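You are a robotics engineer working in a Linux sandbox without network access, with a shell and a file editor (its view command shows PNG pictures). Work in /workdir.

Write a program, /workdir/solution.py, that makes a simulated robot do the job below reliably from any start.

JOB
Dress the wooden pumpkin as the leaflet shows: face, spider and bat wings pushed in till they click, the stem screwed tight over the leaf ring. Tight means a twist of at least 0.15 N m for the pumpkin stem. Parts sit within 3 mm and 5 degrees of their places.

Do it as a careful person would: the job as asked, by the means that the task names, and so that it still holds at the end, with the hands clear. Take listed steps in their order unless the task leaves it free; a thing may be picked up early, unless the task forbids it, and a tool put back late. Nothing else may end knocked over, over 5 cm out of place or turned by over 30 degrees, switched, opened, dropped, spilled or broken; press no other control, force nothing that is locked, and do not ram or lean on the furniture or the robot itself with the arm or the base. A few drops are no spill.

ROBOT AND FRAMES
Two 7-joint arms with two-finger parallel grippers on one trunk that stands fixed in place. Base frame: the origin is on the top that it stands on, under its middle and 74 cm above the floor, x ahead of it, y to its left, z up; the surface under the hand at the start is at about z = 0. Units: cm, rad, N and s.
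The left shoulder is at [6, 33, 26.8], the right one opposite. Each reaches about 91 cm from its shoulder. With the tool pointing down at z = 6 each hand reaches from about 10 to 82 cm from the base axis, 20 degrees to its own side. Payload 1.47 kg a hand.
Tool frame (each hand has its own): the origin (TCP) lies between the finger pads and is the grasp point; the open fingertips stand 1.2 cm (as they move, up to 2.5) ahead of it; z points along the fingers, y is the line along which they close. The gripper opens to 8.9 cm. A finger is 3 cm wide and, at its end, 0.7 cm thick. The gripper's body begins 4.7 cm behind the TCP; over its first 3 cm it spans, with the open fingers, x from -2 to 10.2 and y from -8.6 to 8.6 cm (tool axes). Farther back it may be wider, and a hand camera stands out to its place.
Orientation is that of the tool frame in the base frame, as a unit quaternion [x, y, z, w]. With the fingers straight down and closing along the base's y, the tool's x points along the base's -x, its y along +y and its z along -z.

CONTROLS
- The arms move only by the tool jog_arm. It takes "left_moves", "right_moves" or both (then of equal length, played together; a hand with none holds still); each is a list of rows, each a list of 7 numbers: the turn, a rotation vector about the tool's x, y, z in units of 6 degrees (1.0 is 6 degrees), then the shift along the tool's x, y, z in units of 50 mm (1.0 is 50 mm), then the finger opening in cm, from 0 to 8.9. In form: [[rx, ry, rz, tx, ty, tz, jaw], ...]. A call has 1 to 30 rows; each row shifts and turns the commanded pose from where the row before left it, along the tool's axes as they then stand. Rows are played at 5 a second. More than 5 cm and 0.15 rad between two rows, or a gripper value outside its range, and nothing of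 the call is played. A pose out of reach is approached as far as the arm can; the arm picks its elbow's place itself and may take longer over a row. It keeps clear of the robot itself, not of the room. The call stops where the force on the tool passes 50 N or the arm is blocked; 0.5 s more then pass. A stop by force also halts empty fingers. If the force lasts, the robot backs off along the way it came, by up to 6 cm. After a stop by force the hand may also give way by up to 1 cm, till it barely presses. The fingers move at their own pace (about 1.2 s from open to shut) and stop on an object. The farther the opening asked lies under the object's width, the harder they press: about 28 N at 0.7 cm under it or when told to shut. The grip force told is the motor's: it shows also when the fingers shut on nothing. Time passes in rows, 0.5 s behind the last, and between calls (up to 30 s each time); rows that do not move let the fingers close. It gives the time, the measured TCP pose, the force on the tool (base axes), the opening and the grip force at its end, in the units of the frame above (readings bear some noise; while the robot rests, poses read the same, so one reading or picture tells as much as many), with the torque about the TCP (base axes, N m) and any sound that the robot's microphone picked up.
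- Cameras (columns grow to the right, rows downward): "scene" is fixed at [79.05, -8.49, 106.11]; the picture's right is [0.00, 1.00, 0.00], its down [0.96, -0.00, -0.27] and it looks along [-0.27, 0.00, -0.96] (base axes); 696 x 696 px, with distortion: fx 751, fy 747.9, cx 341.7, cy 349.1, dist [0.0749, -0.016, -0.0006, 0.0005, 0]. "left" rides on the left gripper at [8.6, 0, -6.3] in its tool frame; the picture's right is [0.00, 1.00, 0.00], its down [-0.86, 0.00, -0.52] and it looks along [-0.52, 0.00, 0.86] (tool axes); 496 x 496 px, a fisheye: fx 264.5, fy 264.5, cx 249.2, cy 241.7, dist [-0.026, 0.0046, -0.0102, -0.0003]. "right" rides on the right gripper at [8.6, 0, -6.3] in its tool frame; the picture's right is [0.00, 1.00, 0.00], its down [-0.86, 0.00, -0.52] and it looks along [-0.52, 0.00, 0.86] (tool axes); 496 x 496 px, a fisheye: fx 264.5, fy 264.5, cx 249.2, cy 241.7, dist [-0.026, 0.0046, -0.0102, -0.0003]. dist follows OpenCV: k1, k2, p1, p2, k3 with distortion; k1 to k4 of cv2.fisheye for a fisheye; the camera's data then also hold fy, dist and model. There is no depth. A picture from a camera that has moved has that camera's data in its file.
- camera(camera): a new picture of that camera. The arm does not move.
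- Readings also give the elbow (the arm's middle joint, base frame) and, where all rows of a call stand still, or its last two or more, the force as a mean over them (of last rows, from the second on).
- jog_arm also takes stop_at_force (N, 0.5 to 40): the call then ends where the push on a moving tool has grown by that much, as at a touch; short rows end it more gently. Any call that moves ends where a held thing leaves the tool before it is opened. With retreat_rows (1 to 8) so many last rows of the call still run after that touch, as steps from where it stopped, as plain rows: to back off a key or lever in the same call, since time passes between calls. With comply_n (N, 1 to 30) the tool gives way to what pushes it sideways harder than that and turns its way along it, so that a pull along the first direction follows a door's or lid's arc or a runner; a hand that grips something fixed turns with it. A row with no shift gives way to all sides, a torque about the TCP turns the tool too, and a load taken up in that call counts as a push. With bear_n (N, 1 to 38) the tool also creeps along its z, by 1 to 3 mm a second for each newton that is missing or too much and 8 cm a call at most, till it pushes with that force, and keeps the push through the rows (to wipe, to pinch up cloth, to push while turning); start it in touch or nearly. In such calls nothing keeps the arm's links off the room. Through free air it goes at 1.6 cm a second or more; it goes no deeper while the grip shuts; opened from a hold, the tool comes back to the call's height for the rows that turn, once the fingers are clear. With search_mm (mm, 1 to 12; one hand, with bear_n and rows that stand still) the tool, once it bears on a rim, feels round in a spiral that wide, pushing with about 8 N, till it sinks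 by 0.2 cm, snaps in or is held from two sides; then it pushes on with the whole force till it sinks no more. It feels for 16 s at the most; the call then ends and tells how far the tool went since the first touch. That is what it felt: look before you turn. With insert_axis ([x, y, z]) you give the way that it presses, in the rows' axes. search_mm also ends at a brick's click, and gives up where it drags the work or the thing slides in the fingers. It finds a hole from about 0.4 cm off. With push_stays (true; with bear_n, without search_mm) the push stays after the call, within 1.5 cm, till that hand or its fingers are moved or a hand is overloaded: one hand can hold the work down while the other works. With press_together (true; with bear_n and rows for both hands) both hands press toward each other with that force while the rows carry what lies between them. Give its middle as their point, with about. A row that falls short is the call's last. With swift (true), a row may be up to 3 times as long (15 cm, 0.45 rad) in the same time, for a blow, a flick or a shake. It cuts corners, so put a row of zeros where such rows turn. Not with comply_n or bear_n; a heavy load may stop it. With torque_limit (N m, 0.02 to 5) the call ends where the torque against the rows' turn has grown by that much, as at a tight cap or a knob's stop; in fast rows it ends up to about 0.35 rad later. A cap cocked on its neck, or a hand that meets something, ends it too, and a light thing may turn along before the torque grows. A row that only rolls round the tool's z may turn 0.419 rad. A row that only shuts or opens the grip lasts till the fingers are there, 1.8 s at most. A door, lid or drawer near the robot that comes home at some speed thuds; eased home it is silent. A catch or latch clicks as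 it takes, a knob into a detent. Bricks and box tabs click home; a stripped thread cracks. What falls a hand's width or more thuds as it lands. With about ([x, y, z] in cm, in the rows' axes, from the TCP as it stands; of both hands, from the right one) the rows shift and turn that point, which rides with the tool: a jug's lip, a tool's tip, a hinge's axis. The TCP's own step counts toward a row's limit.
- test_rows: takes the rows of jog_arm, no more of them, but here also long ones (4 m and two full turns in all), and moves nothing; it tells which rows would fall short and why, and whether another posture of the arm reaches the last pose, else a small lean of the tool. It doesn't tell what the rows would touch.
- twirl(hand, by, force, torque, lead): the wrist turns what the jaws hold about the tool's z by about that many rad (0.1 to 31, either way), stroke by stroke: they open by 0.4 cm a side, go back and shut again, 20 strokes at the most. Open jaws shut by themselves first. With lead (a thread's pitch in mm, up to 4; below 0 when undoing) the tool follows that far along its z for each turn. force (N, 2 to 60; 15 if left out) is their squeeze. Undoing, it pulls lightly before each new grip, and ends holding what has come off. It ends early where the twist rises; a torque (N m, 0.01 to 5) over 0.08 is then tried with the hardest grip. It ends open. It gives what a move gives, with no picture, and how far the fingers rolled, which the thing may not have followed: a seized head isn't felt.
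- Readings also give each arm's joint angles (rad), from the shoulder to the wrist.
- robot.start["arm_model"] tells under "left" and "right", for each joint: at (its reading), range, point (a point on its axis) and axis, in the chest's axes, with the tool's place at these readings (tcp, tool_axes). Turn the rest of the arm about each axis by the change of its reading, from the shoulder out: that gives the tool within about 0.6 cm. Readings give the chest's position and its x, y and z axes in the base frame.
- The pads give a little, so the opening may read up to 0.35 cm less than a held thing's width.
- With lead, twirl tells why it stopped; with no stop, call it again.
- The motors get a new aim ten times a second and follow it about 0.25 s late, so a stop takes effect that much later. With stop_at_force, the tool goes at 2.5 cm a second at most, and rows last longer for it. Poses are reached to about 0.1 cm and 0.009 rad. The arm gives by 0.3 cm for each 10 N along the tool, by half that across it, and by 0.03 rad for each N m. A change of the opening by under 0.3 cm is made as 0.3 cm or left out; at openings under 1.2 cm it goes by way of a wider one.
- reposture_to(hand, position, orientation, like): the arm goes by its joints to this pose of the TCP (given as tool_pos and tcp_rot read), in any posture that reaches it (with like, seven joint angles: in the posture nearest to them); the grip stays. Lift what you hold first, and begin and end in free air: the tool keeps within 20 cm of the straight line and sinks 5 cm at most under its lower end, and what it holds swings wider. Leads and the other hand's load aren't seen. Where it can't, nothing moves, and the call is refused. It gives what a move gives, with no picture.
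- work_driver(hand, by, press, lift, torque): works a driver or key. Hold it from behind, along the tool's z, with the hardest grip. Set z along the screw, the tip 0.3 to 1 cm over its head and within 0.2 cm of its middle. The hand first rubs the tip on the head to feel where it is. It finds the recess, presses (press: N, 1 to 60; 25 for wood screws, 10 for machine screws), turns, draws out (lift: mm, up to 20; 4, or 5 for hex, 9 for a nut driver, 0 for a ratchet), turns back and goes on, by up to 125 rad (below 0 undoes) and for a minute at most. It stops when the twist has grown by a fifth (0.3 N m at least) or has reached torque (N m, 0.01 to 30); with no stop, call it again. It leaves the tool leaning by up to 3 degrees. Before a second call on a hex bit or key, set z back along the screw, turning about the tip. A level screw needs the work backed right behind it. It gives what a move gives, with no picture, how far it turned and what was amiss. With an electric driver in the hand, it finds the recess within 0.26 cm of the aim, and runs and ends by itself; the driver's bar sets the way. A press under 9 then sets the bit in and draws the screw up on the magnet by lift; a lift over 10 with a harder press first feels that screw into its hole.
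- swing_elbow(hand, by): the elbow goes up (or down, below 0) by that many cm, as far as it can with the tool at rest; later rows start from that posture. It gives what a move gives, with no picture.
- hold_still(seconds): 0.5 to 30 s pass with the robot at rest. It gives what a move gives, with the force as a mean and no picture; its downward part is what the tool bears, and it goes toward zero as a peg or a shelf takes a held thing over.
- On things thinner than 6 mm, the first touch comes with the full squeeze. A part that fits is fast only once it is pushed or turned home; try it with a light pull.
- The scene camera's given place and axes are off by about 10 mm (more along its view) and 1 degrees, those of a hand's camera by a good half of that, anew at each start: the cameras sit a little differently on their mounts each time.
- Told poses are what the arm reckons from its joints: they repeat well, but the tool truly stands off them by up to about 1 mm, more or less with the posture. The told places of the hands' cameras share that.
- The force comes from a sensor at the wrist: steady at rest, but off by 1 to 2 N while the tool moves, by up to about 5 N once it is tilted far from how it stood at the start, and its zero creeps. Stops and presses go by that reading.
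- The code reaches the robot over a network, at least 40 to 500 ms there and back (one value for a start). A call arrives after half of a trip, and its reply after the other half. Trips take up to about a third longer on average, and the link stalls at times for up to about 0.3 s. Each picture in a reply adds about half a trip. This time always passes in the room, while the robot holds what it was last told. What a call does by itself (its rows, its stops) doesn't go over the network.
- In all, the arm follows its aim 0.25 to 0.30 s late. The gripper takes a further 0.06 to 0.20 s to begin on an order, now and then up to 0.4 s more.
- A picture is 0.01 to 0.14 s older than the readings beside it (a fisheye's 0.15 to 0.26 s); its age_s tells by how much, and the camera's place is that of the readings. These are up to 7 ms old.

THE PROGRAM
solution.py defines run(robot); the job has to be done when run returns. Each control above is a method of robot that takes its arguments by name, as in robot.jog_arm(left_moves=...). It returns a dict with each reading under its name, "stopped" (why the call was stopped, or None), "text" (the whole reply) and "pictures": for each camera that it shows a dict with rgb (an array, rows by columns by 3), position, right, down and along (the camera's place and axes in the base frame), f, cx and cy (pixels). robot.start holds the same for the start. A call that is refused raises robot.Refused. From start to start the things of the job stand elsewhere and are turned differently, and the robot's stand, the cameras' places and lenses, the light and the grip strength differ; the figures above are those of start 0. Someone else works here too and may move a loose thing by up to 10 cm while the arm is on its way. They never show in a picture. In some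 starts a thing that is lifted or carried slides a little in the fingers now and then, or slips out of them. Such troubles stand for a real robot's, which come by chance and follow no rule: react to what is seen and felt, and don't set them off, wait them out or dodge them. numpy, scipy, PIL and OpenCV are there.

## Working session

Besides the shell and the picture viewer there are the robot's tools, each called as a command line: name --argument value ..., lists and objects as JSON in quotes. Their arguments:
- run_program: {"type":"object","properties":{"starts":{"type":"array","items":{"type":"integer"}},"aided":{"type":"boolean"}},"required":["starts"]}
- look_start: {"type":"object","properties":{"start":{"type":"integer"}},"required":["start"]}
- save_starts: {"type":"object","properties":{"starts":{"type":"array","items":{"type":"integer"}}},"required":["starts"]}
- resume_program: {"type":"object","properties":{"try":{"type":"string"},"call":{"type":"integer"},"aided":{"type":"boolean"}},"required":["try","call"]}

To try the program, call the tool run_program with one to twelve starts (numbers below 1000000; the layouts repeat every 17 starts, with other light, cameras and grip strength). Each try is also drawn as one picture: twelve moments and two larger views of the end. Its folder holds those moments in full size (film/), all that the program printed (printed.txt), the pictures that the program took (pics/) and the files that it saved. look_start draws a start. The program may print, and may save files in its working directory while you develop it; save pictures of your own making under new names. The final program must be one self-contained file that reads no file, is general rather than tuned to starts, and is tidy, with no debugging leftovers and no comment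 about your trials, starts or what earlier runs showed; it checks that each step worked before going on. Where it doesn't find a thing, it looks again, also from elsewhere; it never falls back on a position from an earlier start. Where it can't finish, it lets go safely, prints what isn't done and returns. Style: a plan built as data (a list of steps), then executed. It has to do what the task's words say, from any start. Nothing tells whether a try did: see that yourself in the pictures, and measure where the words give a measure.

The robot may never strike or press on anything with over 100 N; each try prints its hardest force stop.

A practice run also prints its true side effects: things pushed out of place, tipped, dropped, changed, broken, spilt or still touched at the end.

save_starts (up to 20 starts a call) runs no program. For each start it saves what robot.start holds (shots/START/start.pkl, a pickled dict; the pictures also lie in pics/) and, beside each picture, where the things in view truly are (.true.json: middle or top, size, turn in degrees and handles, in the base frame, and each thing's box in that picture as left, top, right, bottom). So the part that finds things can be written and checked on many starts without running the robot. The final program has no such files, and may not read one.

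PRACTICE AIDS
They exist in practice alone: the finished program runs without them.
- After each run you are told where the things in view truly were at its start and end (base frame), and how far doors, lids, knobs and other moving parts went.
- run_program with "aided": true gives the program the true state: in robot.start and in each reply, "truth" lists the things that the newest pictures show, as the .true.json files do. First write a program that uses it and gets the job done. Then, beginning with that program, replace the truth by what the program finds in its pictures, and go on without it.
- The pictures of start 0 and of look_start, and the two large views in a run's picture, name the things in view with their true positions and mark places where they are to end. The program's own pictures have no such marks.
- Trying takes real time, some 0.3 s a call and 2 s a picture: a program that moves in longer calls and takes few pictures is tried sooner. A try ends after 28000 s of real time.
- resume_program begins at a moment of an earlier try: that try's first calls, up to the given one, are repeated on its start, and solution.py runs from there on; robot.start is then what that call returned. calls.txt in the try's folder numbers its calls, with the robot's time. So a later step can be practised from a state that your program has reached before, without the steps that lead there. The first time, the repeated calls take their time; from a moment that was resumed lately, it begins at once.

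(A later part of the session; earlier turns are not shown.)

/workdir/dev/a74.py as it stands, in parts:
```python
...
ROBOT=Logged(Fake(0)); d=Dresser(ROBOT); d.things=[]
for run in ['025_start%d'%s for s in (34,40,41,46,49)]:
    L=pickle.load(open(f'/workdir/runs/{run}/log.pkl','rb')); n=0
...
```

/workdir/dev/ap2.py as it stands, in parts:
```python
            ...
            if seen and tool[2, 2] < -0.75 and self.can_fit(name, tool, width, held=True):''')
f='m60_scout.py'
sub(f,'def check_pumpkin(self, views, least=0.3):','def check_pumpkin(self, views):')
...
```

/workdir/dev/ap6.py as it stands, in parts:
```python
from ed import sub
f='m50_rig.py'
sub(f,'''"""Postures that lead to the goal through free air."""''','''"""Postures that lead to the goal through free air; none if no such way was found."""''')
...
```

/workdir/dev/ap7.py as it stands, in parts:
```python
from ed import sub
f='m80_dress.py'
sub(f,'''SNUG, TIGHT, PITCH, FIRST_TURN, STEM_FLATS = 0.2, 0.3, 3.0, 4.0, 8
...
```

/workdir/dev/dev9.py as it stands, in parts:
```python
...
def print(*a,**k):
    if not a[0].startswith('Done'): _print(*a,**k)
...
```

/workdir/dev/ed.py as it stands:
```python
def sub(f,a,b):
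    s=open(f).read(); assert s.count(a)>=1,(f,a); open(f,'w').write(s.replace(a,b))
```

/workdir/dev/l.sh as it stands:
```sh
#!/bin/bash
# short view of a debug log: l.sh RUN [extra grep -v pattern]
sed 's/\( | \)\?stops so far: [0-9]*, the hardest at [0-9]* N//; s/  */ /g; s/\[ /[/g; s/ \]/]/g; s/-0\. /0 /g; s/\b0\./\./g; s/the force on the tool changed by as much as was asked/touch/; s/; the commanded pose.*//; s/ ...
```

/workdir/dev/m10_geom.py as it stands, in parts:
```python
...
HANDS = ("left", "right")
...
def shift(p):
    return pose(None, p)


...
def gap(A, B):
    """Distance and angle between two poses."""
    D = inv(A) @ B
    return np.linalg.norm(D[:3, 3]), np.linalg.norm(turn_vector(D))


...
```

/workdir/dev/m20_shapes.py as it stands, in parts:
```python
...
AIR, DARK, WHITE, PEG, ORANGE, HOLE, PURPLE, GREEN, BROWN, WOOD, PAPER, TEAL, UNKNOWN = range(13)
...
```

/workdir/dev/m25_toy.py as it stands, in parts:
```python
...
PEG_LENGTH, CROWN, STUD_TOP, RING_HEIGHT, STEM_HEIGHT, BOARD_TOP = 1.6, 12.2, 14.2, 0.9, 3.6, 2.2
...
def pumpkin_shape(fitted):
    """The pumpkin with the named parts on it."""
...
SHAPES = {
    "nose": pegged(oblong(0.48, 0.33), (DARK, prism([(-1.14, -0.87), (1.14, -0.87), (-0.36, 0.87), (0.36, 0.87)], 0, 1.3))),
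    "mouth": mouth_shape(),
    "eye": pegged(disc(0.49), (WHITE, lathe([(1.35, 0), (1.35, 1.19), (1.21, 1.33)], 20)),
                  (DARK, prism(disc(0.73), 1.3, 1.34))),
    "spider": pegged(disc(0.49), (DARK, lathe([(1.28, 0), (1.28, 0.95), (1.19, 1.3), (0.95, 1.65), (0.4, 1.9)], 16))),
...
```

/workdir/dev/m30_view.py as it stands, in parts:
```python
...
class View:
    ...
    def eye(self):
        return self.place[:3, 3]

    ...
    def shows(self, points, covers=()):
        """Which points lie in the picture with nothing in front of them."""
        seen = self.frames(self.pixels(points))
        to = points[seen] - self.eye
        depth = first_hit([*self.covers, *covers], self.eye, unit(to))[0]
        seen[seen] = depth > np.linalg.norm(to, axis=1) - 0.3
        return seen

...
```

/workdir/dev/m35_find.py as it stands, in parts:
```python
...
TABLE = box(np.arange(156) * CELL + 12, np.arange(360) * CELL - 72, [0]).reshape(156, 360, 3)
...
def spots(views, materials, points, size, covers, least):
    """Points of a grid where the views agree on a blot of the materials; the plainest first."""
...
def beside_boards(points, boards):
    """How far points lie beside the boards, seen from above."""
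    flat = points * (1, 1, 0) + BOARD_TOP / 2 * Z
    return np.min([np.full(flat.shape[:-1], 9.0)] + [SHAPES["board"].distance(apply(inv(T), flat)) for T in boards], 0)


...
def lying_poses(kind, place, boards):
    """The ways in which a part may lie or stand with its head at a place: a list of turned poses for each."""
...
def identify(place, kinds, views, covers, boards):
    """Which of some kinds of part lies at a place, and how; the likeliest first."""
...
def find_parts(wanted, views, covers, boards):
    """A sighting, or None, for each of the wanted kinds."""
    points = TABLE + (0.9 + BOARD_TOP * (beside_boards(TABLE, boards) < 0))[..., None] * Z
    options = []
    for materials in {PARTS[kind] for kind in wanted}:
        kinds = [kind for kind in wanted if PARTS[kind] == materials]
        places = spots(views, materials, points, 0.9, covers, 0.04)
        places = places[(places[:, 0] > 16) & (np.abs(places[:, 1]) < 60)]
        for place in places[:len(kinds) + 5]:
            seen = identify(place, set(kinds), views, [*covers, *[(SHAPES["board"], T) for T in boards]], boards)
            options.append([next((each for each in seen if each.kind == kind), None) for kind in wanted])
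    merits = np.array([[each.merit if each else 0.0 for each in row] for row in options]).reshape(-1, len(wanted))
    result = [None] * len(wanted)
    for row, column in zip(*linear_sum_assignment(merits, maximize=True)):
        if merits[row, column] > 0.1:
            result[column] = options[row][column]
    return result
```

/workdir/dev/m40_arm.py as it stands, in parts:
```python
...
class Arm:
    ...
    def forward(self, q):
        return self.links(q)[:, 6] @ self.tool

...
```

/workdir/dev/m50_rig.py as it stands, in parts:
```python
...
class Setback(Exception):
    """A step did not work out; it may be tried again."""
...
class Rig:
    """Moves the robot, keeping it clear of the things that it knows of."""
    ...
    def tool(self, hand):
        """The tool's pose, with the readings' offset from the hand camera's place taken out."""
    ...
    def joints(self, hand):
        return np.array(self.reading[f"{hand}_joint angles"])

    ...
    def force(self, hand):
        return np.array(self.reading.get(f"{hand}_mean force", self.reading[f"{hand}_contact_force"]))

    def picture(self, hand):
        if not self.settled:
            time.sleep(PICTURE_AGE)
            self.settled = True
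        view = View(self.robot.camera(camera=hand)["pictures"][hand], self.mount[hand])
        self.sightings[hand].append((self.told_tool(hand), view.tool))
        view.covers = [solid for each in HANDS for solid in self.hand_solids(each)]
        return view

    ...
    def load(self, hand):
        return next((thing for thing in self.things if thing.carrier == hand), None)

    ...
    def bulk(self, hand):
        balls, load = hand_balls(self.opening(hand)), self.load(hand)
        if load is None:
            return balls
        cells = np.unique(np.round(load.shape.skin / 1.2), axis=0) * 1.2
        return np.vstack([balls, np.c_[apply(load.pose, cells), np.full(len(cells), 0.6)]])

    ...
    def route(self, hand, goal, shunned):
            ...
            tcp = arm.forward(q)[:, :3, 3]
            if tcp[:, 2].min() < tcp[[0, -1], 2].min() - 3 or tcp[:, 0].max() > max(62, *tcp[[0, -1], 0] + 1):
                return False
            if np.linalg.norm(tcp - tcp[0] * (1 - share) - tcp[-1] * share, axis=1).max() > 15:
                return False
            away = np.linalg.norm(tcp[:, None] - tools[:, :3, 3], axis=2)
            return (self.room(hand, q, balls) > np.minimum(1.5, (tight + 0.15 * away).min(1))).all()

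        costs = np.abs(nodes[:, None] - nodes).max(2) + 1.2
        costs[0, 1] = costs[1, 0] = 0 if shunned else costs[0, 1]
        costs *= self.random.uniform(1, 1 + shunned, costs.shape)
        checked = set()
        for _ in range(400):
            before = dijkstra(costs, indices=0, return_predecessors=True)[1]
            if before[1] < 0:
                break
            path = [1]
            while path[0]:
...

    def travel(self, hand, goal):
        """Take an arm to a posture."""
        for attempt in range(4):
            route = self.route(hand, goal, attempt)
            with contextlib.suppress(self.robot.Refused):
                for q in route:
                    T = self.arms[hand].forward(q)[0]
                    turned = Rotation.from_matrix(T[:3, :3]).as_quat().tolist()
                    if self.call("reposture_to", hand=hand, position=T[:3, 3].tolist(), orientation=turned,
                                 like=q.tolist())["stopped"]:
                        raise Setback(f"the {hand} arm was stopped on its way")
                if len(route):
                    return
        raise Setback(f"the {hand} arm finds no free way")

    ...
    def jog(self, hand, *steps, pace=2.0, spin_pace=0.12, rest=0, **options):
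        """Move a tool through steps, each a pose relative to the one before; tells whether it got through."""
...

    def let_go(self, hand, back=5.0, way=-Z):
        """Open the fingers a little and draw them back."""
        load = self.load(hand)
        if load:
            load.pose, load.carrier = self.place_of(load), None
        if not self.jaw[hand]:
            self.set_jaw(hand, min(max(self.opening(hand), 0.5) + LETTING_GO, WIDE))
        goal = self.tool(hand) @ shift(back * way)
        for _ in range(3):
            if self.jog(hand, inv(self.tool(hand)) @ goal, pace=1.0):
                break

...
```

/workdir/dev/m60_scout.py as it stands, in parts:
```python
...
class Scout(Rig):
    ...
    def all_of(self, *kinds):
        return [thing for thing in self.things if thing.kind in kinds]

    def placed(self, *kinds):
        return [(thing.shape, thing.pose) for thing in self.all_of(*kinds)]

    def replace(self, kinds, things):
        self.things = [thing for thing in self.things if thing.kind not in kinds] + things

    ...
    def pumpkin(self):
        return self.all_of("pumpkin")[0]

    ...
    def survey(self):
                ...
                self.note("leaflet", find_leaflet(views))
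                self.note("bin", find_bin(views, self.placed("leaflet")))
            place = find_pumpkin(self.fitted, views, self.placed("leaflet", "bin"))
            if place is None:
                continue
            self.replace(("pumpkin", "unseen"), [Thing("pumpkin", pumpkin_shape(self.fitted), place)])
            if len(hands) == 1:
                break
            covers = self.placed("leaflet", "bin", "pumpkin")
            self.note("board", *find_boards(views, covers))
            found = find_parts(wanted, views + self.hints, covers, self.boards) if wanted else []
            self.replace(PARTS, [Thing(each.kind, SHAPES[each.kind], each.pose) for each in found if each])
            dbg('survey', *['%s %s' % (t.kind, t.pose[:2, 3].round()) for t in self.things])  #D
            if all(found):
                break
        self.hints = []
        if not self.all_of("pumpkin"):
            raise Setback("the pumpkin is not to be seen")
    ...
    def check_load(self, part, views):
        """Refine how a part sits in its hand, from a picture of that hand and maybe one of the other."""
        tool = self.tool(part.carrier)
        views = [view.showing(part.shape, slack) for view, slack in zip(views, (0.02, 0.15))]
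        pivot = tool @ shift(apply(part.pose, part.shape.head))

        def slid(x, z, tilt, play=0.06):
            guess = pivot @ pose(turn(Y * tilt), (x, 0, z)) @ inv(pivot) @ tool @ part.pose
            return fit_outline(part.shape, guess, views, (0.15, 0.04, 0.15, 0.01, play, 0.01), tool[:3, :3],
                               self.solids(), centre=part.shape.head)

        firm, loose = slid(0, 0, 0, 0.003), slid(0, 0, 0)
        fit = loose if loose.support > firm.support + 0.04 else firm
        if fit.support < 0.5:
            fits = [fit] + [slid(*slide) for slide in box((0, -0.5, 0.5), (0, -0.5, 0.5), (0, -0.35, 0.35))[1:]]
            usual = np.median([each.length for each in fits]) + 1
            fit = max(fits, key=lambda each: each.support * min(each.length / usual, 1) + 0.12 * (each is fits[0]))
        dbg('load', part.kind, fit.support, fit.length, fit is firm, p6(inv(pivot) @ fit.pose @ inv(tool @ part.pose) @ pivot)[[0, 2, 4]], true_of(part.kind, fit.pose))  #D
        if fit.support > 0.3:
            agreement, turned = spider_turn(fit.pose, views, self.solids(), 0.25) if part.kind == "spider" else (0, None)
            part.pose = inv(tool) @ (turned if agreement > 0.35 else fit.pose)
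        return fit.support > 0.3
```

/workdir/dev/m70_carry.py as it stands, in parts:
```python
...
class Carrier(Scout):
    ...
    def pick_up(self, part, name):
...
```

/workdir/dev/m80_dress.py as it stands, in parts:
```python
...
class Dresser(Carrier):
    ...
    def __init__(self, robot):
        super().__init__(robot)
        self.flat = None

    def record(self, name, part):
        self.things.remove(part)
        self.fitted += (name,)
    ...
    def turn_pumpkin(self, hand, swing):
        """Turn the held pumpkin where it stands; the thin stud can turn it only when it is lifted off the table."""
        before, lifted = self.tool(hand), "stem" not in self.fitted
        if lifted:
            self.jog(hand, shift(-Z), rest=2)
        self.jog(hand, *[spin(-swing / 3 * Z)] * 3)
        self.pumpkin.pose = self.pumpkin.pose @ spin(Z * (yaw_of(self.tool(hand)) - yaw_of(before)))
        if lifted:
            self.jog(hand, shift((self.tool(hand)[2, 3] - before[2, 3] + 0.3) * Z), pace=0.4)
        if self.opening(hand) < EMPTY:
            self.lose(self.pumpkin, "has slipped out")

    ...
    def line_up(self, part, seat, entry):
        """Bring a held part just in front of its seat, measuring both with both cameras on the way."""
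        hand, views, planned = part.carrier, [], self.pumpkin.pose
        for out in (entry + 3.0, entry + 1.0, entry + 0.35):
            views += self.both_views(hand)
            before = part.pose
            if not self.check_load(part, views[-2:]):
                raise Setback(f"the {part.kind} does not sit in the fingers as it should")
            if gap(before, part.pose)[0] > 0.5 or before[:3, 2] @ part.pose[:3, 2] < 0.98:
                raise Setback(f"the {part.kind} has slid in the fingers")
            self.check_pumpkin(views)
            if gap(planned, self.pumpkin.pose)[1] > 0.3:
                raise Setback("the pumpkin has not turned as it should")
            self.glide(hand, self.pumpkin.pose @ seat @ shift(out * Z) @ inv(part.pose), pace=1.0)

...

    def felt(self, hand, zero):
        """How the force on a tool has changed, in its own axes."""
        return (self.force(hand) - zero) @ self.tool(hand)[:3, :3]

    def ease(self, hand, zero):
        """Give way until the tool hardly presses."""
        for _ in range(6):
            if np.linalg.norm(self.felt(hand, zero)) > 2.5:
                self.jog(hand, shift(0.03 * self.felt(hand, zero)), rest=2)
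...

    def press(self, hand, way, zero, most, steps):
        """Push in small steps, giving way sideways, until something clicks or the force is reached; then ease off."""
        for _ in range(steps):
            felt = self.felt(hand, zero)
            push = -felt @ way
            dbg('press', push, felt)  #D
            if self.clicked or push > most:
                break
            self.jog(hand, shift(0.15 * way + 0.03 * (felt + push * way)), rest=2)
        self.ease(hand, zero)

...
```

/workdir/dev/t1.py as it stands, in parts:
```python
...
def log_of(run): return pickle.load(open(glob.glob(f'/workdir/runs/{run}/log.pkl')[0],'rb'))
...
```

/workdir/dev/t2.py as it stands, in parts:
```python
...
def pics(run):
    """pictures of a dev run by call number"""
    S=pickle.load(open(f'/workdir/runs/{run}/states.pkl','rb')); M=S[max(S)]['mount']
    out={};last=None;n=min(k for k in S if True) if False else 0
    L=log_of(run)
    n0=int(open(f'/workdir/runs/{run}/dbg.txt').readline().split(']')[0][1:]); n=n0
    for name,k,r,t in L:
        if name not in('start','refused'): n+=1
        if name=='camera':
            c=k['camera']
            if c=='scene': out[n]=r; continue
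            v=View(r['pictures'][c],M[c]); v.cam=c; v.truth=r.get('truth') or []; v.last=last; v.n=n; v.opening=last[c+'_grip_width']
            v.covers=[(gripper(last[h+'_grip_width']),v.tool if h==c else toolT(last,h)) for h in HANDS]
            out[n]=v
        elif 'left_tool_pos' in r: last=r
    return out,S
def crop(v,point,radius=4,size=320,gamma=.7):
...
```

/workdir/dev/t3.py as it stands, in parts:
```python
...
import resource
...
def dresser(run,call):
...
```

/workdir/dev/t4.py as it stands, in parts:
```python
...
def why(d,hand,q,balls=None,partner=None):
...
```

```bash
cd /workdir/dev; cat > ap8.py <<'EOF'
from ed import sub
f='m50_rig.py'
sub(f,'''        costs = np.abs(nodes[:, None] - nodes).max(2) + 1.2
''','''        drops = 0.03 * bool(self.load(hand)) * arm.forward(nodes)[:, 2, 3]
        costs = np.abs(nodes[:, None] - nodes).max(2) + 1.2 + drops[:, None] + drops
''')
sub(f,'''    def travel(self, hand, goal):''','''    def legs(self, hand, route):
        """The postures to go through. A part is carried in short legs, which keeps the pace gentle."""
        for a, b in zip([self.joints(hand), *route], route):
            tcp = self.arms[hand].forward(np.linspace(a, b, 9))[:, :3, 3]
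            length = np.linalg.norm(np.diff(tcp, axis=0), axis=1).sum() + 3 * abs(b[6] - a[6])
            yield from np.linspace(a, b, 2 + int(length / 7))[1:] if self.load(hand) else [b]

    def travel(self, hand, goal):''')
sub(f,'                for q in route:\n','                for q in self.legs(hand, route):\n')
f='m60_scout.py'
sub(f,'fit = loose if loose.support > firm.support + 0.04 else firm','fit = loose if loose.support > firm.support + (0.04 if len(views) > 1 else 0.12) else firm')
f='m80_dress.py'
sub(f,'''        self.flat = None

    def record''','''        self.flat = None
        self.turn_in_doubt = False

    def record''')
sub(f,'''        """Turn the held pumpkin where it stands; the thin stud can turn it only when it is lifted off the table."""
        before, lifted = self.tool(hand), "stem" not in self.fitted
        if lifted:
            self.jog(hand, shift(-Z), rest=2)
''','''        """Turn the held pumpkin. It is lifted for that if it is held by the thin stud, or did not follow the last time."""
        before, lift = self.tool(hand), 2.0 * self.turn_in_doubt if "stem" in self.fitted else 1.0
        self.turn_in_doubt = True
        if lift:
            self.jog(hand, shift(-lift * Z), rest=2)
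''')
sub(f,'        if lifted:\n','        if lift:\n')
sub(f,'''            if gap(planned, self.pumpkin.pose)[1] > 0.3:
                raise Setback("the pumpkin has not turned as it should")
''','''            self.turn_in_doubt = gap(planned, self.pumpkin.pose)[1] > 0.25
            if self.turn_in_doubt:
                raise Setback("the pumpkin has not turned as it should")
''')
EOF
python ap8.py
cat > a75.py <<'EOF'
from t2 import *
P,S=pics('025_start45'); st=S[max(k for k in S if k<260)]
covers=[(pumpkin_shape(st['fitted']) if k=='pumpkin' else SHAPES[k],T) for k,T,c in st['things'] if k in('leaflet','bin','pumpkin')]
boards=[T for k,T,c in st['things'] if k=='board']
views=[v for n,v in P.items() if 270<n<308]
pt=np.array([17.8,28,1.1])
points = TABLE + (0.9 + BOARD_TOP * (beside_boards(TABLE, boards) < 0))[..., None] * Z
print(spots(views,(DARK,WHITE),points,.9,covers,.01).round()[:16,:2].tolist())
print([(v.n,bool(v.shows(pt[None],covers)[0])) for v in views])
print([(s.kind,round(s.merit,2),round(s.support,2)) for s in identify(pt,{'eye','spider'},views,covers,boards)])
ims=[crop(v,pt,9,200) for v in views[:4]+views[8:12]]
cv2.imwrite('/workdir/v/a.png',np.vstack([np.hstack(ims[:4]),np.hstack(ims[4:])])[...,::-1])
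EOF
python a75.py; sed -n '/^def identify/,/^def find_parts/p' m35_find.py | head -80; grep -n -A12 'def shows' m30_view.py
```

```text
[[32.0, -28.0], [16.0, 28.0], [29.0, -7.0], [30.0, 16.0], [37.0, 69.0], [13.0, -33.0], [38.0, 41.0], [64.0, -66.0], [13.0, 34.0], [41.0, -26.0], [55.0, 24.0], [53.0, -26.0], [55.0, -17.0], [61.0, 66.0], [50.0, -62.0], [46.0, -17.0]]
[(273, True), (275, True), (277, False), (279, False), (283, False), (285, False), (287, False), (289, False), (292, True), (294, True), (296, True), (298, False), (301, False), (303, False), (305, False), (307, False)]
[('eye', np.float64(0.99), np.float64(0.67)), ('eye', np.float64(0.43), np.float64(0.53)), ('eye', np.float64(0.08), np.float64(0.45)), ('eye', np.float64(0.0), np.float64(0.32)), ('eye', np.float64(0.0), np.float64(0.35)), ('spider', np.float64(0.0), np.float64(0.11))]
def identify(place, kinds, views, covers, boards):
    """Which of some kinds of part lies at a place, and how; the likeliest first."""
    views = [view for view in views if view.shows(place + np.eye(3), covers).any()]
    views = sorted(views, key=lambda view: np.linalg.norm(view.eye - place))[:5]
    radius = max(SHAPES[kind].radius for kind in kinds) + 1.0
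    patches = [Patch(view, place, radius, covers, 34) for view in views]
    rough = []
    for kind in kinds if views else ():
        shape = SHAPES[kind]
        for poses in lying_poses(kind, place, boards):
            best = max(poses, key=lambda T: sum(patch.match(shape, T) for patch in patches))
            match, centred = seek(shape, best, patches, 0.4, 0.0, 2)
            if match < -0.5 * len(patches):
                continue
            moved = centred @ inv(best)
            matches = np.array([sum(patch.match(shape, moved @ T) for patch in patches) for T in poses])
            peaks = np.flatnonzero(matches == ndimage.maximum_filter1d(matches, 5, mode="wrap"))
            rough += [(matches[i], kind, moved @ poses[i]) for i in peaks]
    sightings = []
    for _, kind, guess in sorted(rough, key=first, reverse=True)[:8]:
        shape = SHAPES[kind]
        fit = refit(kind, seek(shape, guess, patches, 0.2, 0.2, 2)[1], views, covers)
        match = sum(patch.match(shape, fit.pose) for patch in patches) / len(patches)
        agreement, T = MARKINGS[kind](fit.pose, views, covers) if kind in MARKINGS else (0.5, fit.pose)
        sightings.append(Sighting(max(match, 0.0) * ramp(fit.support, 0.35, 1.0) * (0.25 + 1.5 * agreement), kind, T, fit.support))
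    return sorted(sightings, key=first, reverse=True)


def find_parts(wanted, views, covers, boards):
84:    def shows(self, points, covers=()):
85-        """Which points lie in the picture with nothing in front of them."""
86-        seen = self.frames(self.pixels(points))
87-        to = points[seen] - self.eye
88-        depth = first_hit([*self.covers, *covers], self.eye, unit(to))[0]
89-        seen[seen] = depth > np.linalg.norm(to, axis=1) - 0.3
90-        return seen
91-
92-    @functools.cached_property
93-    def colours(self):
94-        """The picture with the light's strength and cast taken out, going by the table's wood."""
95-        image = cv2.GaussianBlur(self.rgb.astype(np.float32), (0, 0), 0.6)
96-        pixels = self.pixels(box(np.arange(25, 70, 1.5), np.arange(-55, 55, 1.5), [0]))
```

View /workdir/v/a.png

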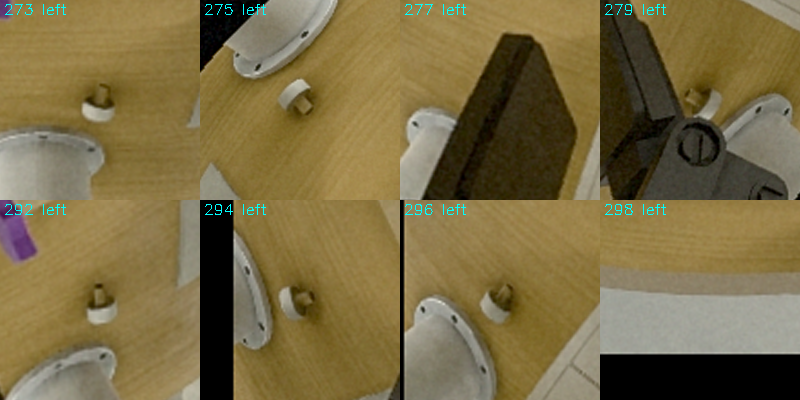

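```bash
cd /workdir/dev; python - <<'EOF'
from ed import sub
sub('m35_find.py','''        places = places[(places[:, 0] > 16) & (np.abs(places[:, 1]) < 60)]
        for place in places[:len(kinds) + 5]:''','''        for place in places[np.abs(places[:, 1]) < 60][:len(kinds) + 6]:''')
sub('m60_scout.py','''covers = self.placed("leaflet", "bin", "pumpkin")
''','''covers = [*self.placed("leaflet", "bin", "pumpkin"), (self.stand, np.eye(4))]
''')
EOF
cat > a76.py <<'EOF'
exec(open('t4.py').read())
def dbg(*a): pass
rng=np.random.default_rng(1)
for x,y in [(17.8,28),(20,-30),(15,-48),(25,22),(33,10),(74,0),(72,-45),(45,55),(50,-57),(24,38),(32,-15)]:
    d=dresser('025_start45',250); part=d.all_of('eye')[0]
    poses=lying_poses('eye',np.array([x,y,.9]),d.boards); poses=[p for p in poses if .3<p[0][2,2]<.6][0]
    part.pose=poses[rng.integers(len(poses))]; t=time.time()
    try: d.pick_up(part,'right eye'); _print(x,y,'ok',part.carrier)
    except Setback as e: _print(x,y,e,*[f.name for f in traceback.extract_tb(e.__traceback__)][1:])
EOF
python a76.py
```

```text
17.8 28 ok right
20 -30 the right arm finds no free way pick_up go travel
15 -48 ok right
25 22 ok left
33 10 ok left
74 0 ok left
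72 -45 ok right
45 55 the fingers had no room round the eye pick_up
50 -57 the right arm finds no free way pick_up go travel
24 38 the left arm cannot get there pick_up go
32 -15 ok right
```

```bash
cd /workdir/dev; cat > a77.py <<'EOF'
s=open('a76.py').read()
s=s.replace("rng=np","""_tr=Rig.travel
def travel(d,h,goal):
    try: _tr(d,h,goal)
    except Setback:
        q0=d.joints(h); _print(q0,goal)
        for q in np.linspace(q0,goal,6): _print('  ',d.arms[h].forward(q)[0,:3,3],why(d,h,q,d.bulk(h)))
        raise
Rig.travel=travel
rng=np""")
exec(s)
EOF
python a77.py | grep -v ' ok '
```

```text
[ 0.39 -1.55 -0.25  2.96 -0.25  1.73  2.44] [-1.48  0.25  0.61  2.64  0.32  1.3  -2.73]
   [ 18.   -33.46  20.49] 1.5: stand 2.0, other 47.3@(1, 0)
   [ 18.07 -36.1   19.88] 0.3: leaflet 0.3@1, stand 2.5, other 46.7@(1, 0)
   [ 18.24 -37.98  17.55] -2.1: leaflet -2.1@1, stand 3.0, other 44.4@(4, 0)
   [ 18.28 -38.94  13.59] -1.8: leaflet -1.8@1, stand 3.0, other 43.2@(8, 9)
   [ 18.84 -38.3    9.06] 0.3: leaflet 0.3@1, stand 3.0, other 50.3@(4, 0)
   [ 21.75 -36.63   5.8 ] 2.9: stand 3.0, other 53.8@(1, 0)
20 -30 the right arm finds no free way pick_up go travel travel
45 55 the fingers had no room round the eye pick_up
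[ 0.26  0.4  -0.8   2.08  0.39  0.82  0.79] [-2.13  0.71  1.23  2.59  2.56  0.44  2.56]
   [ 50.   -57.     9.49] 1.7: leaflet 1.7@2, stand 3.0, other 46.2@(4, 0)
   [ 46.83 -55.11   0.64] -2.3: leaflet -2.3@56, bin -2.3@56, pumpkin -2.3@56, board -2.3@56, board -2.3@56, eye -2.3@56, spider -2.3@56, wing -2.3@56, wing -2.3@56, ring -2.3@56, stem -2.3@56, stand -2.3, other 46.9@(1, 0)
   [ 44.86 -53.28  -4.  ] -7.6: leaflet -7.6@56, bin -7.6@56, pumpkin -7.6@56, board -7.6@56, board -7.6@56, eye -7.6@56, spider -7.6@56, wing -7.6@56, wing -7.6@56, ring -7.6@56, stem -7.6@56, stand -7.6, other 48.6@(1, 0)
   [ 44.25 -52.51  -4.37] -8.0: leaflet -8.0@54, bin -8.0@54, pumpkin -8.0@54, board -8.0@54, board -8.0@54, eye -8.0@54, spider -8.0@54, wing -8.0@54, wing -8.0@54, ring -8.0@54, stem -8.0@54, stand -8.0, other 51.5@(1, 0)
   [ 44.17 -53.45  -0.83] -4.5: leaflet -4.5@54, bin -4.5@54, pumpkin -4.5@54, board -4.5@54, board -4.5@54, eye -4.5@54, spider -4.5@54, wing -4.5@54, wing -4.5@54, ring -4.5@54, stem -4.5@54, stand -4.5, other 54.0@(0, 0)
   [ 43.23 -55.93   5.8 ] 3.0: stand 3.0, other 54.0@(0, 0)
50 -57 the right arm finds no free way pick_up go travel travel
24 38 the left arm cannot get there pick_up go
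```

```bash
cd /workdir/dev; for x in 37:568:590 41:600:620 46:462:478; do IFS=: read s a b <<< $x; echo == $s; P=zzz W=170 ./l.sh 025_start$s 'follow\|ways\|identify' | awk -F'[][]' -v a=$a -v b=$b '$2>=a && $2<=b' | sed 's/\] press / /' | tr '\n' ';' | cut -c1-1900; echo; done
```

```text
== 37
[568] load wing .89 453.78 True [-.02 .01 .] ERR [.12 .02 .17] tilt 65/65 yaw 162/163;[568] pumpkin .69 3906.47 3 [-.01 .01 -.04] ERR [.1 .07 .03] yaw 72.8/73;[570] <jog_arm> stopped in row 8 (left hand): touch;[570] slide 1.36 [-.6 .7 -1.4];[571] <jog_arm> the left tool went since the first touch: [-.43, -1.21, -.4] | stopped in row 10 (left hand): sank;[571] searched [-.04 .2 .08 -1.16 -.26 .06] [-.89 5.01 .85];[571 4.49 [.89 -1.94 -4.42];[572 2.89 [.4 -.91 -2.89];[573 4.52 [1.66 -.49 -4.24];[574 6.55 [1.32 -1.51 -6.44];[575 7.91 [1.3 -1.26 -7.85];[576] <jog_arm> heard: snap;[576 9.38 [2.33 -1.65 -9.1];[581] eased [-.95 -.45 -2.];[584] in left wing True ERR [.09 .09 .05] tilt 65/65 yaw 163/163;[585] <jog_arm> stopped in row 1 (right hand): the force on the tool passed its limit at 50 N (the readings are from after the stop);[586] ===== 9 push_in right wing t 1080 real 2710;

== 41
[600] load wing .86 305.83 True [-.04 .06 .09] ERR [-.1 -.11 .01] tilt 65/65 yaw -18/-17;[600] pumpkin .70 2995.28 3 [.01 .03 -.01] ERR [-.11 .02 -.08] yaw 72.7/73;[603] load wing .86 383.76 True [-.03 .03 .06] ERR [-.08 -.09 -.02] tilt 65/65 yaw -17/-17;[603] pumpkin .69 4484.80 3 [0 .04 .01] ERR [-.14 .04 -.09] yaw 72.7/73;[605] <jog_arm> stopped in row 14 (right hand): touch;[605] slide .17 [-.5 -1.4 -.2];[605 1.09 [1.1 .32 -.84];[606 4.63 [.76 2.57 -4.58];[607 6.14 [2.03 .61 -5.81];[608] <jog_arm> heard: snap;[608 8.35 [1.95 2.26 -8.11];[611] eased [.81 -.59 -.04];[614] in right wing True ERR [-.05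 .02 -.03] tilt 65/65 yaw -17/-17;[616] <jog_arm> stopped in row 4 (left hand): the force on the tool passed its limit at 50 N (the readings are from after the stop);[617] ===== 10 tighten stem t 1037 real 2593;[620] steady right wing .00 -106.95 [. -.26 -.97] [0 -.97 .26] .09 1.20 -6.22;

== 46
[462] load spider .70 155.40 True [.02 -.01 .02] ERR [-.05 .15 .05] tilt 38/42 yaw 178/176;[462] pumpkin .60 2061.35 3 [.03 .06 -.01] ERR [-.04 .1 -.01] yaw 45.6/46;[465] load spider .68 161.97 True [.03 -.03 .02] ERR [. .21 .08] tilt 39/42 yaw 178/176;[465] pumpkin .59 3255.46 3 [. .01 .01] ERR [-.05 .11 -.02] yaw 45.6/45;[467] <jog_arm> stopped in row 6 (left hand): touch;[467] slide 1.50 [.1 -.6 -.1];[468] <jog_arm> the left tool went since the first touch: [-.15, -.92, -1.06] | heard: snap | stopped in row 10 (left hand): sank;[468] searched [-.03 .03 .1 -.53 1.47 -.27] [-.33 2.28 3.28];[468 4.55 [.49 .07 -4.53];[470] eased [-.24 1.58 1.75];[473] in spider True ERR [-.06 .08 -.02] tilt 38/38 yaw 178/176;[474] <jog_arm> stopped in row 1 (right hand): the force on the tool passed its limit at 50 N (the readings are from after the stop);[475] ===== 8 push_in left wing t 889 real 2163;
```

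```bash
cd /workdir/dev; cat > a78.py <<'EOF'
from t2 import *
for s,a,b,h in ((37,558,586,'right'),(41,594,617,'left'),(46,455,475,'right')):
    L=[l for l in log_of(f'025_start{s}') if l[0]!='refused']; print(s)
    for n in list(range(a,a+3))+list(range(a+3,b-3,6))+list(range(b-3,b+1)):
        name,k,r,t=L[n]
        if 'left_tool_pos' in r: print(n,'*' if h+'_moves' in k else ' ',r[h+'_tool_pos'],r[h+'_contact_force'],r[h+'_moment'],r[h+'_grip_width'],k.get(h+'_moves',[[0]])[-1][-1])
EOF
python a78.py
```

```text
37
558 * [51.2, -7.3, 16.82] [-0.5, 0.3, -8.5] [0.0, -0.02, 0.0] 2.41 0.0
559 * [51.42, -7.22, 16.84] [-5.9, -3.0, 11.6] [-0.16, 0.14, -0.05] 2.41 0.0
560 * [51.2, -7.33, 16.7] [-0.4, -1.2, 19.4] [-0.04, 0.0, 0.0] 2.45 0.0
573   [51.19, -7.33, 16.67] [-0.5, -1.4, 19.1] [-0.01, -0.06, 0.0] 2.45 0
579   [51.2, -7.37, 16.64] [-2.5, -1.2, 19.9] [-0.07, -0.06, 0.02] 2.45 0
583   [51.2, -7.37, 16.63] [-2.4, -1.4, 19.7] [-0.03, 0.03, 0.02] 2.45 0
585 * [51.01, -7.41, 15.59] [-1.2, -2.0, 2.7] [-0.14, 0.03, -0.01] 3.17 3.35
586 * [50.69, -7.55, 21.55] [-0.2, -0.2, 0.1] [0.02, -0.02, -0.02] 3.31 3.35
41
594 * [48.65, -4.66, 15.71] [-0.4, 1.6, 0.7] [-0.14, 0.1, 0.08] 2.65 0.0
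595 * [48.79, -4.69, 15.59] [0.2, 0.1, 29.9] [-0.04, -0.05, 0.0] 2.65 0.0
609   [48.8, -4.69, 15.59] [0.4, 0.2, 29.7] [-0.07, 0.01, 0.0] 2.65 0
615 * [48.8, -4.68, 15.44] [0.8, 0.1, 28.2] [-0.14, -0.07, 0.02] 3.49 3.55
616 * [48.42, -4.39, 15.56] [-0.3, 0.7, 0.0] [-0.1, -0.04, 0.0] 3.57 3.55
617 * [48.83, -4.67, 21.47] [0.0, 0.6, -0.1] [-0.08, -0.01, 0.0] 3.57 3.55
46
455 * [49.29, 3.49, 16.88] [-1.6, -1.5, -1.6] [-0.11, 0.05, -0.01] 2.44 0.0
456 * [49.48, 3.69, 16.95] [-5.6, -4.5, 17.4] [-0.07, 0.24, 0.07] 2.44 0.0
457 * [49.21, 3.45, 16.68] [-2.2, -1.3, 21.9] [-0.01, 0.17, 0.05] 2.48 0.0
470   [49.2, 3.42, 16.62] [-1.8, -0.7, 20.8] [-0.03, 0.12, 0.04] 2.48 0
472   [49.19, 3.41, 16.61] [-1.3, -0.7, 20.2] [0.01, 0.14, 0.03] 2.48 0
474 * [49.04, 3.19, 15.63] [-0.5, 0.0, 0.6] [-0.01, -0.05, 0.0] 3.24 3.38
475 * [48.84, 3.06, 21.6] [-0.2, -0.4, 0.1] [0.05, -0.01, 0.01] 3.31 3.38
```

```bash
cd /workdir/dev; cat > a79.py <<'EOF'
exec(open('t4.py').read())
d=dresser('025_start41',600); L=[l for l in pickle.load(open('/workdir/runs/025_start41/log.pkl','rb')) if l[0]!='refused']
for n in (613,615,616,617):
    d.reading=L[n][2]; _print(n,d.reading['clock'],d.joints('left'),d.reading['left_elbow'],d.tool('left')[:3,0],d.tool('left')[:3,2],d.reading['right_tool_pos'],why(d,'left',d.joints('left'),d.bulk('left')))
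_print(L[616][1]); _print([l for l in L[616][2]['text'].split('\n') if not l.startswith(('left','right','chest'))])
EOF
python a79.py
```

```text
613 1031.8 [ 0.72  0.4   0.01  1.73 -0.    1.02  0.11] [18.31, 22.3, 51.68] [ 0.82 -0.57  0.  ] [-0. -0. -1.] [43.5, -23.62, 14.15] -0.2: pumpkin -0.2@59, stand 3.0, other 12.3@(49, 20)
615 1034.0 [ 0.72  0.4   0.01  1.73 -0.    1.02  0.11] [18.31, 22.3, 51.68] [ 0.82 -0.57 -0.  ] [-0. -0. -1.] [43.51, -23.6, 14.14] 0.0: pumpkin 0.0@25, stand 3.0, other 12.0@(49, 20)
616 1035.2 [ 0.71  0.39  0.01  1.73 -0.    1.03  0.11] [18.11, 22.39, 51.8] [ 0.82 -0.57 -0.01] [-0.01  0.01 -1.  ] [43.51, -23.6, 14.12] 0.1: pumpkin 0.1@26, stand 3.0, other 12.2@(49, 20)
617 1037.0 [0.7  0.35 0.02 1.62 0.   1.17 0.11] [17.38, 23.2, 52.52] [ 0.82 -0.57 -0.01] [-0.01  0.   -1.  ] [43.51, -23.6, 14.12] 2.7: stand 3.0, other 15.2@(49, 88)
{'left_moves': [[0.0, 0.0, 0.0, 2.3684757858670006e-16, 0.0, -0.19999999999999993, 3.55], [0.0, 0.0, 0.0, 2.3684757858670006e-16, 0.0, -0.19999999999999993, 3.55], [0.0, 0.0, 0.0, 2.3684757858670006e-16, 0.0, -0.19999999999999993, 3.55], [0.0, 0.0, 0.0, 2.3684757858670006e-16, 0.0, -0.19999999999999993, 3.55], [0.0, 0.0, 0.0, 2.3684757858670006e-16, 0.0, -0.19999999999999993, 3.55], [0.0, 0.0, 0.0, 2.3684757858670006e-16, 0.0, -0.19999999999999993, 3.55]]}
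['clock: 1035.2', 'stops so far: 1, the hardest at 50 N', 'stopped in row 4 (left hand): the force on the tool passed its limit at 50 N (the readings are from after the stop); the commanded pose is now the measured one']
```

```bash
cd /workdir/dev; cat > ap9.py <<'EOF'
from ed import sub
f='m80_dress.py'
s=open(f).read()
a=s.index("    def felt(self, hand, zero):"); b=s.index("    def press(self, hand")
open(f,'w').write(s[:a]+s[b:])
f='m50_rig.py'
sub(f,'''    def picture(self, hand):''','''    def felt(self, hand, zero):
        """How the force on a tool has changed, in its own axes."""
        return (self.force(hand) - zero) @ self.tool(hand)[:3, :3]

    def picture(self, hand):''')
sub(f,'''    def let_go(self, hand, back=5.0, way=-Z):
        """Open the fingers a little and draw them back."""
''','''    def ease(self, hand, zero, slight=2.5):
        """Give way until the tool presses only slightly."""
        for _ in range(6):
            if np.linalg.norm(self.felt(hand, zero)) > slight:
                self.jog(hand, shift(0.03 * self.felt(hand, zero)), rest=2)

    def let_go(self, hand, back=5.0, way=-Z):
        """Stop pressing, open the fingers a little and draw them back."""
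        self.ease(hand, 0.0, 7.0)
''')
EOF
python ap9.py
cat > a78.py <<'EOF'
from t2 import *
L=[l for l in log_of(f'025_start46') if l[0]!='refused']; last=None; ln=0
for n,(name,k,r,t) in enumerate(L):
    b=[t['centre'] for t in r.get('truth') or [] if 'bin' in t['name']]
    if b and name=='camera':
        if b!=last: print(ln,n,b)
        last=b; ln=n
EOF
python a78.py; W=170 ./l.sh 025_start46 'identify' | sed -n '1,8p;/===== 1 /,/meeting/p'
```

```text
0 4 [[34.5, 53.5, 3.8]]
118 122 [[34.5, 53.9, 3.8]]
[0] ===== 0 push_in nose t 0 real 0
[11] mount left [.81 -.32 .46 .32 .3 -.3] .81
[20] mount right [.41 .32 -.02 -.77 .79 .39] .93
[20] survey leaflet [21. -6.] bin [35. 53.] pumpkin [49. 3.] board [52. 28.] board [52. -22.] nose [62. -34.] mouth [44. 40.] eye [60. -11.] eye [65. 39.] spider [37. -14
[25] ways nose 0 99.0 0 99.0 0 99.0
[29] <jog_arm> stopped in row 12 (right hand): touch
[32] dragged [-1.53 -3.7 .] ERR [-.08 -.38 -.01] tilt 90/90 yaw 17/17
[32] SETBACK the fingers had no room round the nose attempt push_in fetch pick_up
[107] ===== 1 push_in mouth t 210 real 589
[113] ways mouth 0 99.0 0 99.0 7 9.8
[113] pick left 9.89 9.84 fit False pass False 5.58 6.98 [. -.97 .26] lean 15 ERR [-.02 .07 .01] tilt 90/90 yaw 19/20
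[116] follow .65 278.18 [.04 .01 -.02 -.02 -.68 1.54]
[118] follow .63 336.03 [-.02 . -.05 -.04 .26 -.62]
[120] grasp left 5.58 5.60
[122] load mouth .84 359.28 True [-.02 -.01 -.06] ERR [-.05 .14 .03] tilt 90/90 yaw 19/19
[122] meeting .86 [47. -14. 15.] [. .7 -.72] [.69 -.31 -.66]
```

```bash
cd /workdir/dev; for x in 42:540:572 40:100:122 47:244:262; do IFS=: read s a b <<< $x; echo == $s; P=zzz W=110 ./l.sh 025_start$s 'follow\|ways\|identify\|\] pumpkin' | awk -F'[][]' -v a=$a -v b=$b '$2>=a && $2<=b' | sed 's/\] press / /' | tr '\n' ';' | cut -c1-1900; echo; done; sed -n '/^def spider_turn/,/^def identify/p' m35_find.py
```

```text
== 42
[543] grasp right 2.70 2.56;[546] load spider .74 163.41 True [.01 .07 -.05] ERR [.22 .13 .38] tilt 38/39 yaw 158/159;[549] load spider .76 365.65 False [-.32 .35 -1.82] ERR [-.03 .19 -.01] tilt 37/39 yaw 157/158;[552] load spider .70 349.96 True [-.07 .02 .03] ERR [-.07 .25 -.08] tilt 38/41 yaw 157/157;[554] <jog_arm> stopped in row 5 (left hand): touch;[554] slide 1.56 [2.4 .2 -.2];[555] <jog_arm> the left tool went since the first touch: [-.33, -.08, -.7] | stopped in row 10 (left hand): s;[555] searched [.17 -.31 .9 -.4 .2 -.2] [2.35 4.7 5.48];[555 7.53 [-.5 1.65 -7.62];[556 1.53 [1.78 -1.23 -1.36];[557 5.44 [.4 .55 -5.43];[558 7.29 [.56 2.33 -7.27];[559 9.58 [.44 2.47 -9.58];[560 11.72 [.41 2.33 -11.73];[561 13.82 [.6 2. -13.82];[562 17.50 [1.12 3.22 -17.48];[567] eased [.2 -.85 -.41];[569] load spider .54 263.68 True [-.05 -.03 .02] ERR [-.05 .28 -.18] tilt 38/44 yaw 157/158;[570] SETBACK the spider does not go in attempt push_in make_sure_in;

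== 40
[101] load mouth .88 520.95 True [-.08 -.05 .02] ERR [.03 -.06 .02] tilt 90/89 yaw 180/179;[103] load mouth .87 398.13 True [. 0 .03] ERR [.03 -.07 .01] tilt 90/89 yaw -180/179;[103] REFUSED reposture_to it found no way there; nothing moved;[111] grasp left 1.00 .97;[114] load mouth .91 414.37 False [.71 .16 6.05] ERR [-.14 -.12 -.01] tilt 64/64 yaw -20/-19;[114] SETBACK the mouth has slid in the fingers attempt push_in line_up;[118] <jog_arm> stopped in row 4 (left hand): the held thing left the tool;[121] load mouth .88 399.33 True [-.01 .01 .02] ERR [-.14 -.12 -.05] tilt 64/64 yaw -20/-19;

== 47
[244] load eye .63 225.92 False [-.44 .39 .32] ERR [-.47 -.38 -.46] tilt 93/93 yaw 88/3;[251] grasp right 1.00 .96;[254] load eye .69 315.91 False [.41 -.39 .48] ERR [-.01 .2 -.27] tilt 59/58 yaw -161/-49;[254] SETBACK the eye has slid in the fingers attempt push_in line_up;[260] load eye .62 221.99 True [.04 -.02 -.03] ERR [.01 .19 -.25] tilt 59/58 yaw -161/-49;

def spider_turn(T, views, covers, most=np.pi):
    """Turn a spider about its peg until its legs and eyes are where the views show them: the agreement and the pose."""
    dots, paint = spider_paint()
    turned = np.array([np.roll(paint, k, axis=1) for k in range(paint.shape[1])])
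    points, normals = apply(T, dots), unit(dots - np.minimum(dots[..., 2:], 0.8) * Z) @ T[:3, :3].T
    agreement, total = np.zeros(len(turned)), 1e-9
    for view in views:
        weight = ramp((unit(view.eye - points) * normals).sum(2), 0.3, 0.6) * view.shows(points, covers) + 1e-9
        a, b = (v - (v * weight).sum((-2, -1), keepdims=True) / weight.sum()
                for v in (turned, view.colour_at(view.pixels(points))[..., 2]))
        share = weight.sum() / np.linalg.norm(view.eye - T[:3, 3]) ** 2
        agreement += share * (weight * a * b).sum((1, 2)) / np.sqrt((weight * a * a).sum((1, 2)) * (weight * b * b).sum() + 1e-9)
        total += share
    angles = wrap(2 * np.pi * np.arange(len(turned)) / len(turned))
    best = (agreement - unless(np.abs(angles) <= most)).argmax()
    return agreement[best] / total, T @ spin(Z * angles[best])


def stem_ends(T, views, covers):
    """How well the views show a hole in the stem's foot and none in its top: the agreement and the pose."""
    agreement, total = 0.0, 0.3
    for view, (height, way) in itertools.product(views, ((0, -1), (STEM_HEIGHT, 1))):
        dots = apply(T, lathe([(0.25, height), (0.9, height)], 8))
        weight = ramp(way * unit(view.eye - dots[0]) @ T[:3, 2], 0.15, 0.4) * view.shows(dots, covers).all()
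        middle, rim = np.median(view.colour_at(view.pixels(dots))[:, 0].reshape(2, 8), axis=1) + 0.02
        agreement -= way * weight * (ramp(middle / rim, 0.85, 0.6) - 0.5)
        total += weight
    return 0.5 + agreement / total, T


MARKINGS = {"spider": spider_turn, "stem": stem_ends}


def identify(place, kinds, views, covers, boards):
```

```bash
cd /workdir/dev; cat > a80.py <<'EOF'
from t2 import *
import re,gc
out={}
for run in ['025_start%d'%s for s in (34,36,37,40,41,42,46,47,48,49,50)]:
    P,S=pics(run); txt=open(f'/workdir/runs/{run}/dbg.txt').read()
    a,b=[int(re.search(r'\[(\d+)\] ===== %d '%k,txt).group(1)) for k in (7,8)]
    vs=[v for n,v in P.items() if a<n<b]
    for v in vs: v.last={k:x for k,x in v.last.items() if k not in('pictures','truth')}; v.covers=[(float(v.last[h+'_grip_width']),T) for h,(s,T) in zip(HANDS,v.covers)]
    out[run]=(vs,S[a]['things'],[l for l in txt.split('\n') if l and l[0]=='[' and a<int(l[1:l.index(']')])<b])
    del P; gc.collect()
pickle.dump(out,open('spider.pkl','wb'))
EOF
python a80.py; cat > a81.py <<'EOF'
from t2 import *
D=pickle.load(open('spider.pkl','rb')); rows=[]
for s in (34,47,50,48):
    vs,things,lines=D[f'025_start{s}']
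    print(s,*[l[:60] for l in lines if 'identify spider s' in l or '] pick' in l or 'meeting' in l],sep='\n  ')
    ims=[crop(v,[t for t in v.truth if 'spider' in t['name']][0]['centre'],2.2,140,.5) for v in vs]
    ims=(ims+[ims[0]*0]*18)[:18]; rows+=[np.hstack(ims[:9]),np.hstack(ims[9:])]
cv2.imwrite('/workdir/v/a.png',np.vstack(rows)[...,::-1])
EOF
python a81.py
```

```text
34
  [428] identify spider spider 2.94/0.73 89 spider 0.82/0.49 1
  [428] pick right 5.20 5.00 fit False pass True 0.98 2.38 [ 0
  [437] meeting 3.22 [47. 14. 15.] [ 0.   -0.92 -0.39] [ 0.26 
47
  [405] identify spider spider 0.90/0.47 89 spider 0.00/0.28 1
  [405] pick right 12.00 11.83 fit False pass False 2.58 3.98 
  [419] identify spider spider 1.06/0.48 89 spider 0.42/0.41 1
  [419] pick right 12.02 11.64 fit False pass False 2.58 3.98 
  [428] meeting 1.90 [47. 14. 15.] [ 0.   -0.92 -0.39] [ 0.47 
  [446] meeting 3.86 [47.  0. 21.] [0. 1. 0.] [-0. -1. -0.]
50
  [432] identify spider spider 1.76/0.62 90 spider 0.53/0.47 1
  [432] pick left 15.34 14.90 fit False pass False 3.50 4.90 [
  [452] identify spider spider 1.64/0.66 89 spider 0.87/0.55 1
  [452] pick left 4.96 4.94 fit False pass True 0.98 2.38 [ 0.
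  [461] meeting 3.23 [ 47. -14.  15.] [ 0.    0.92 -0.39] [ 0.
48
  [412] identify spider spider 4.90/0.82 0 spider 0.20/0.45 10
  [412] pick right 2.35 2.31 fit True pass False 2.58 3.98 [ 0
```

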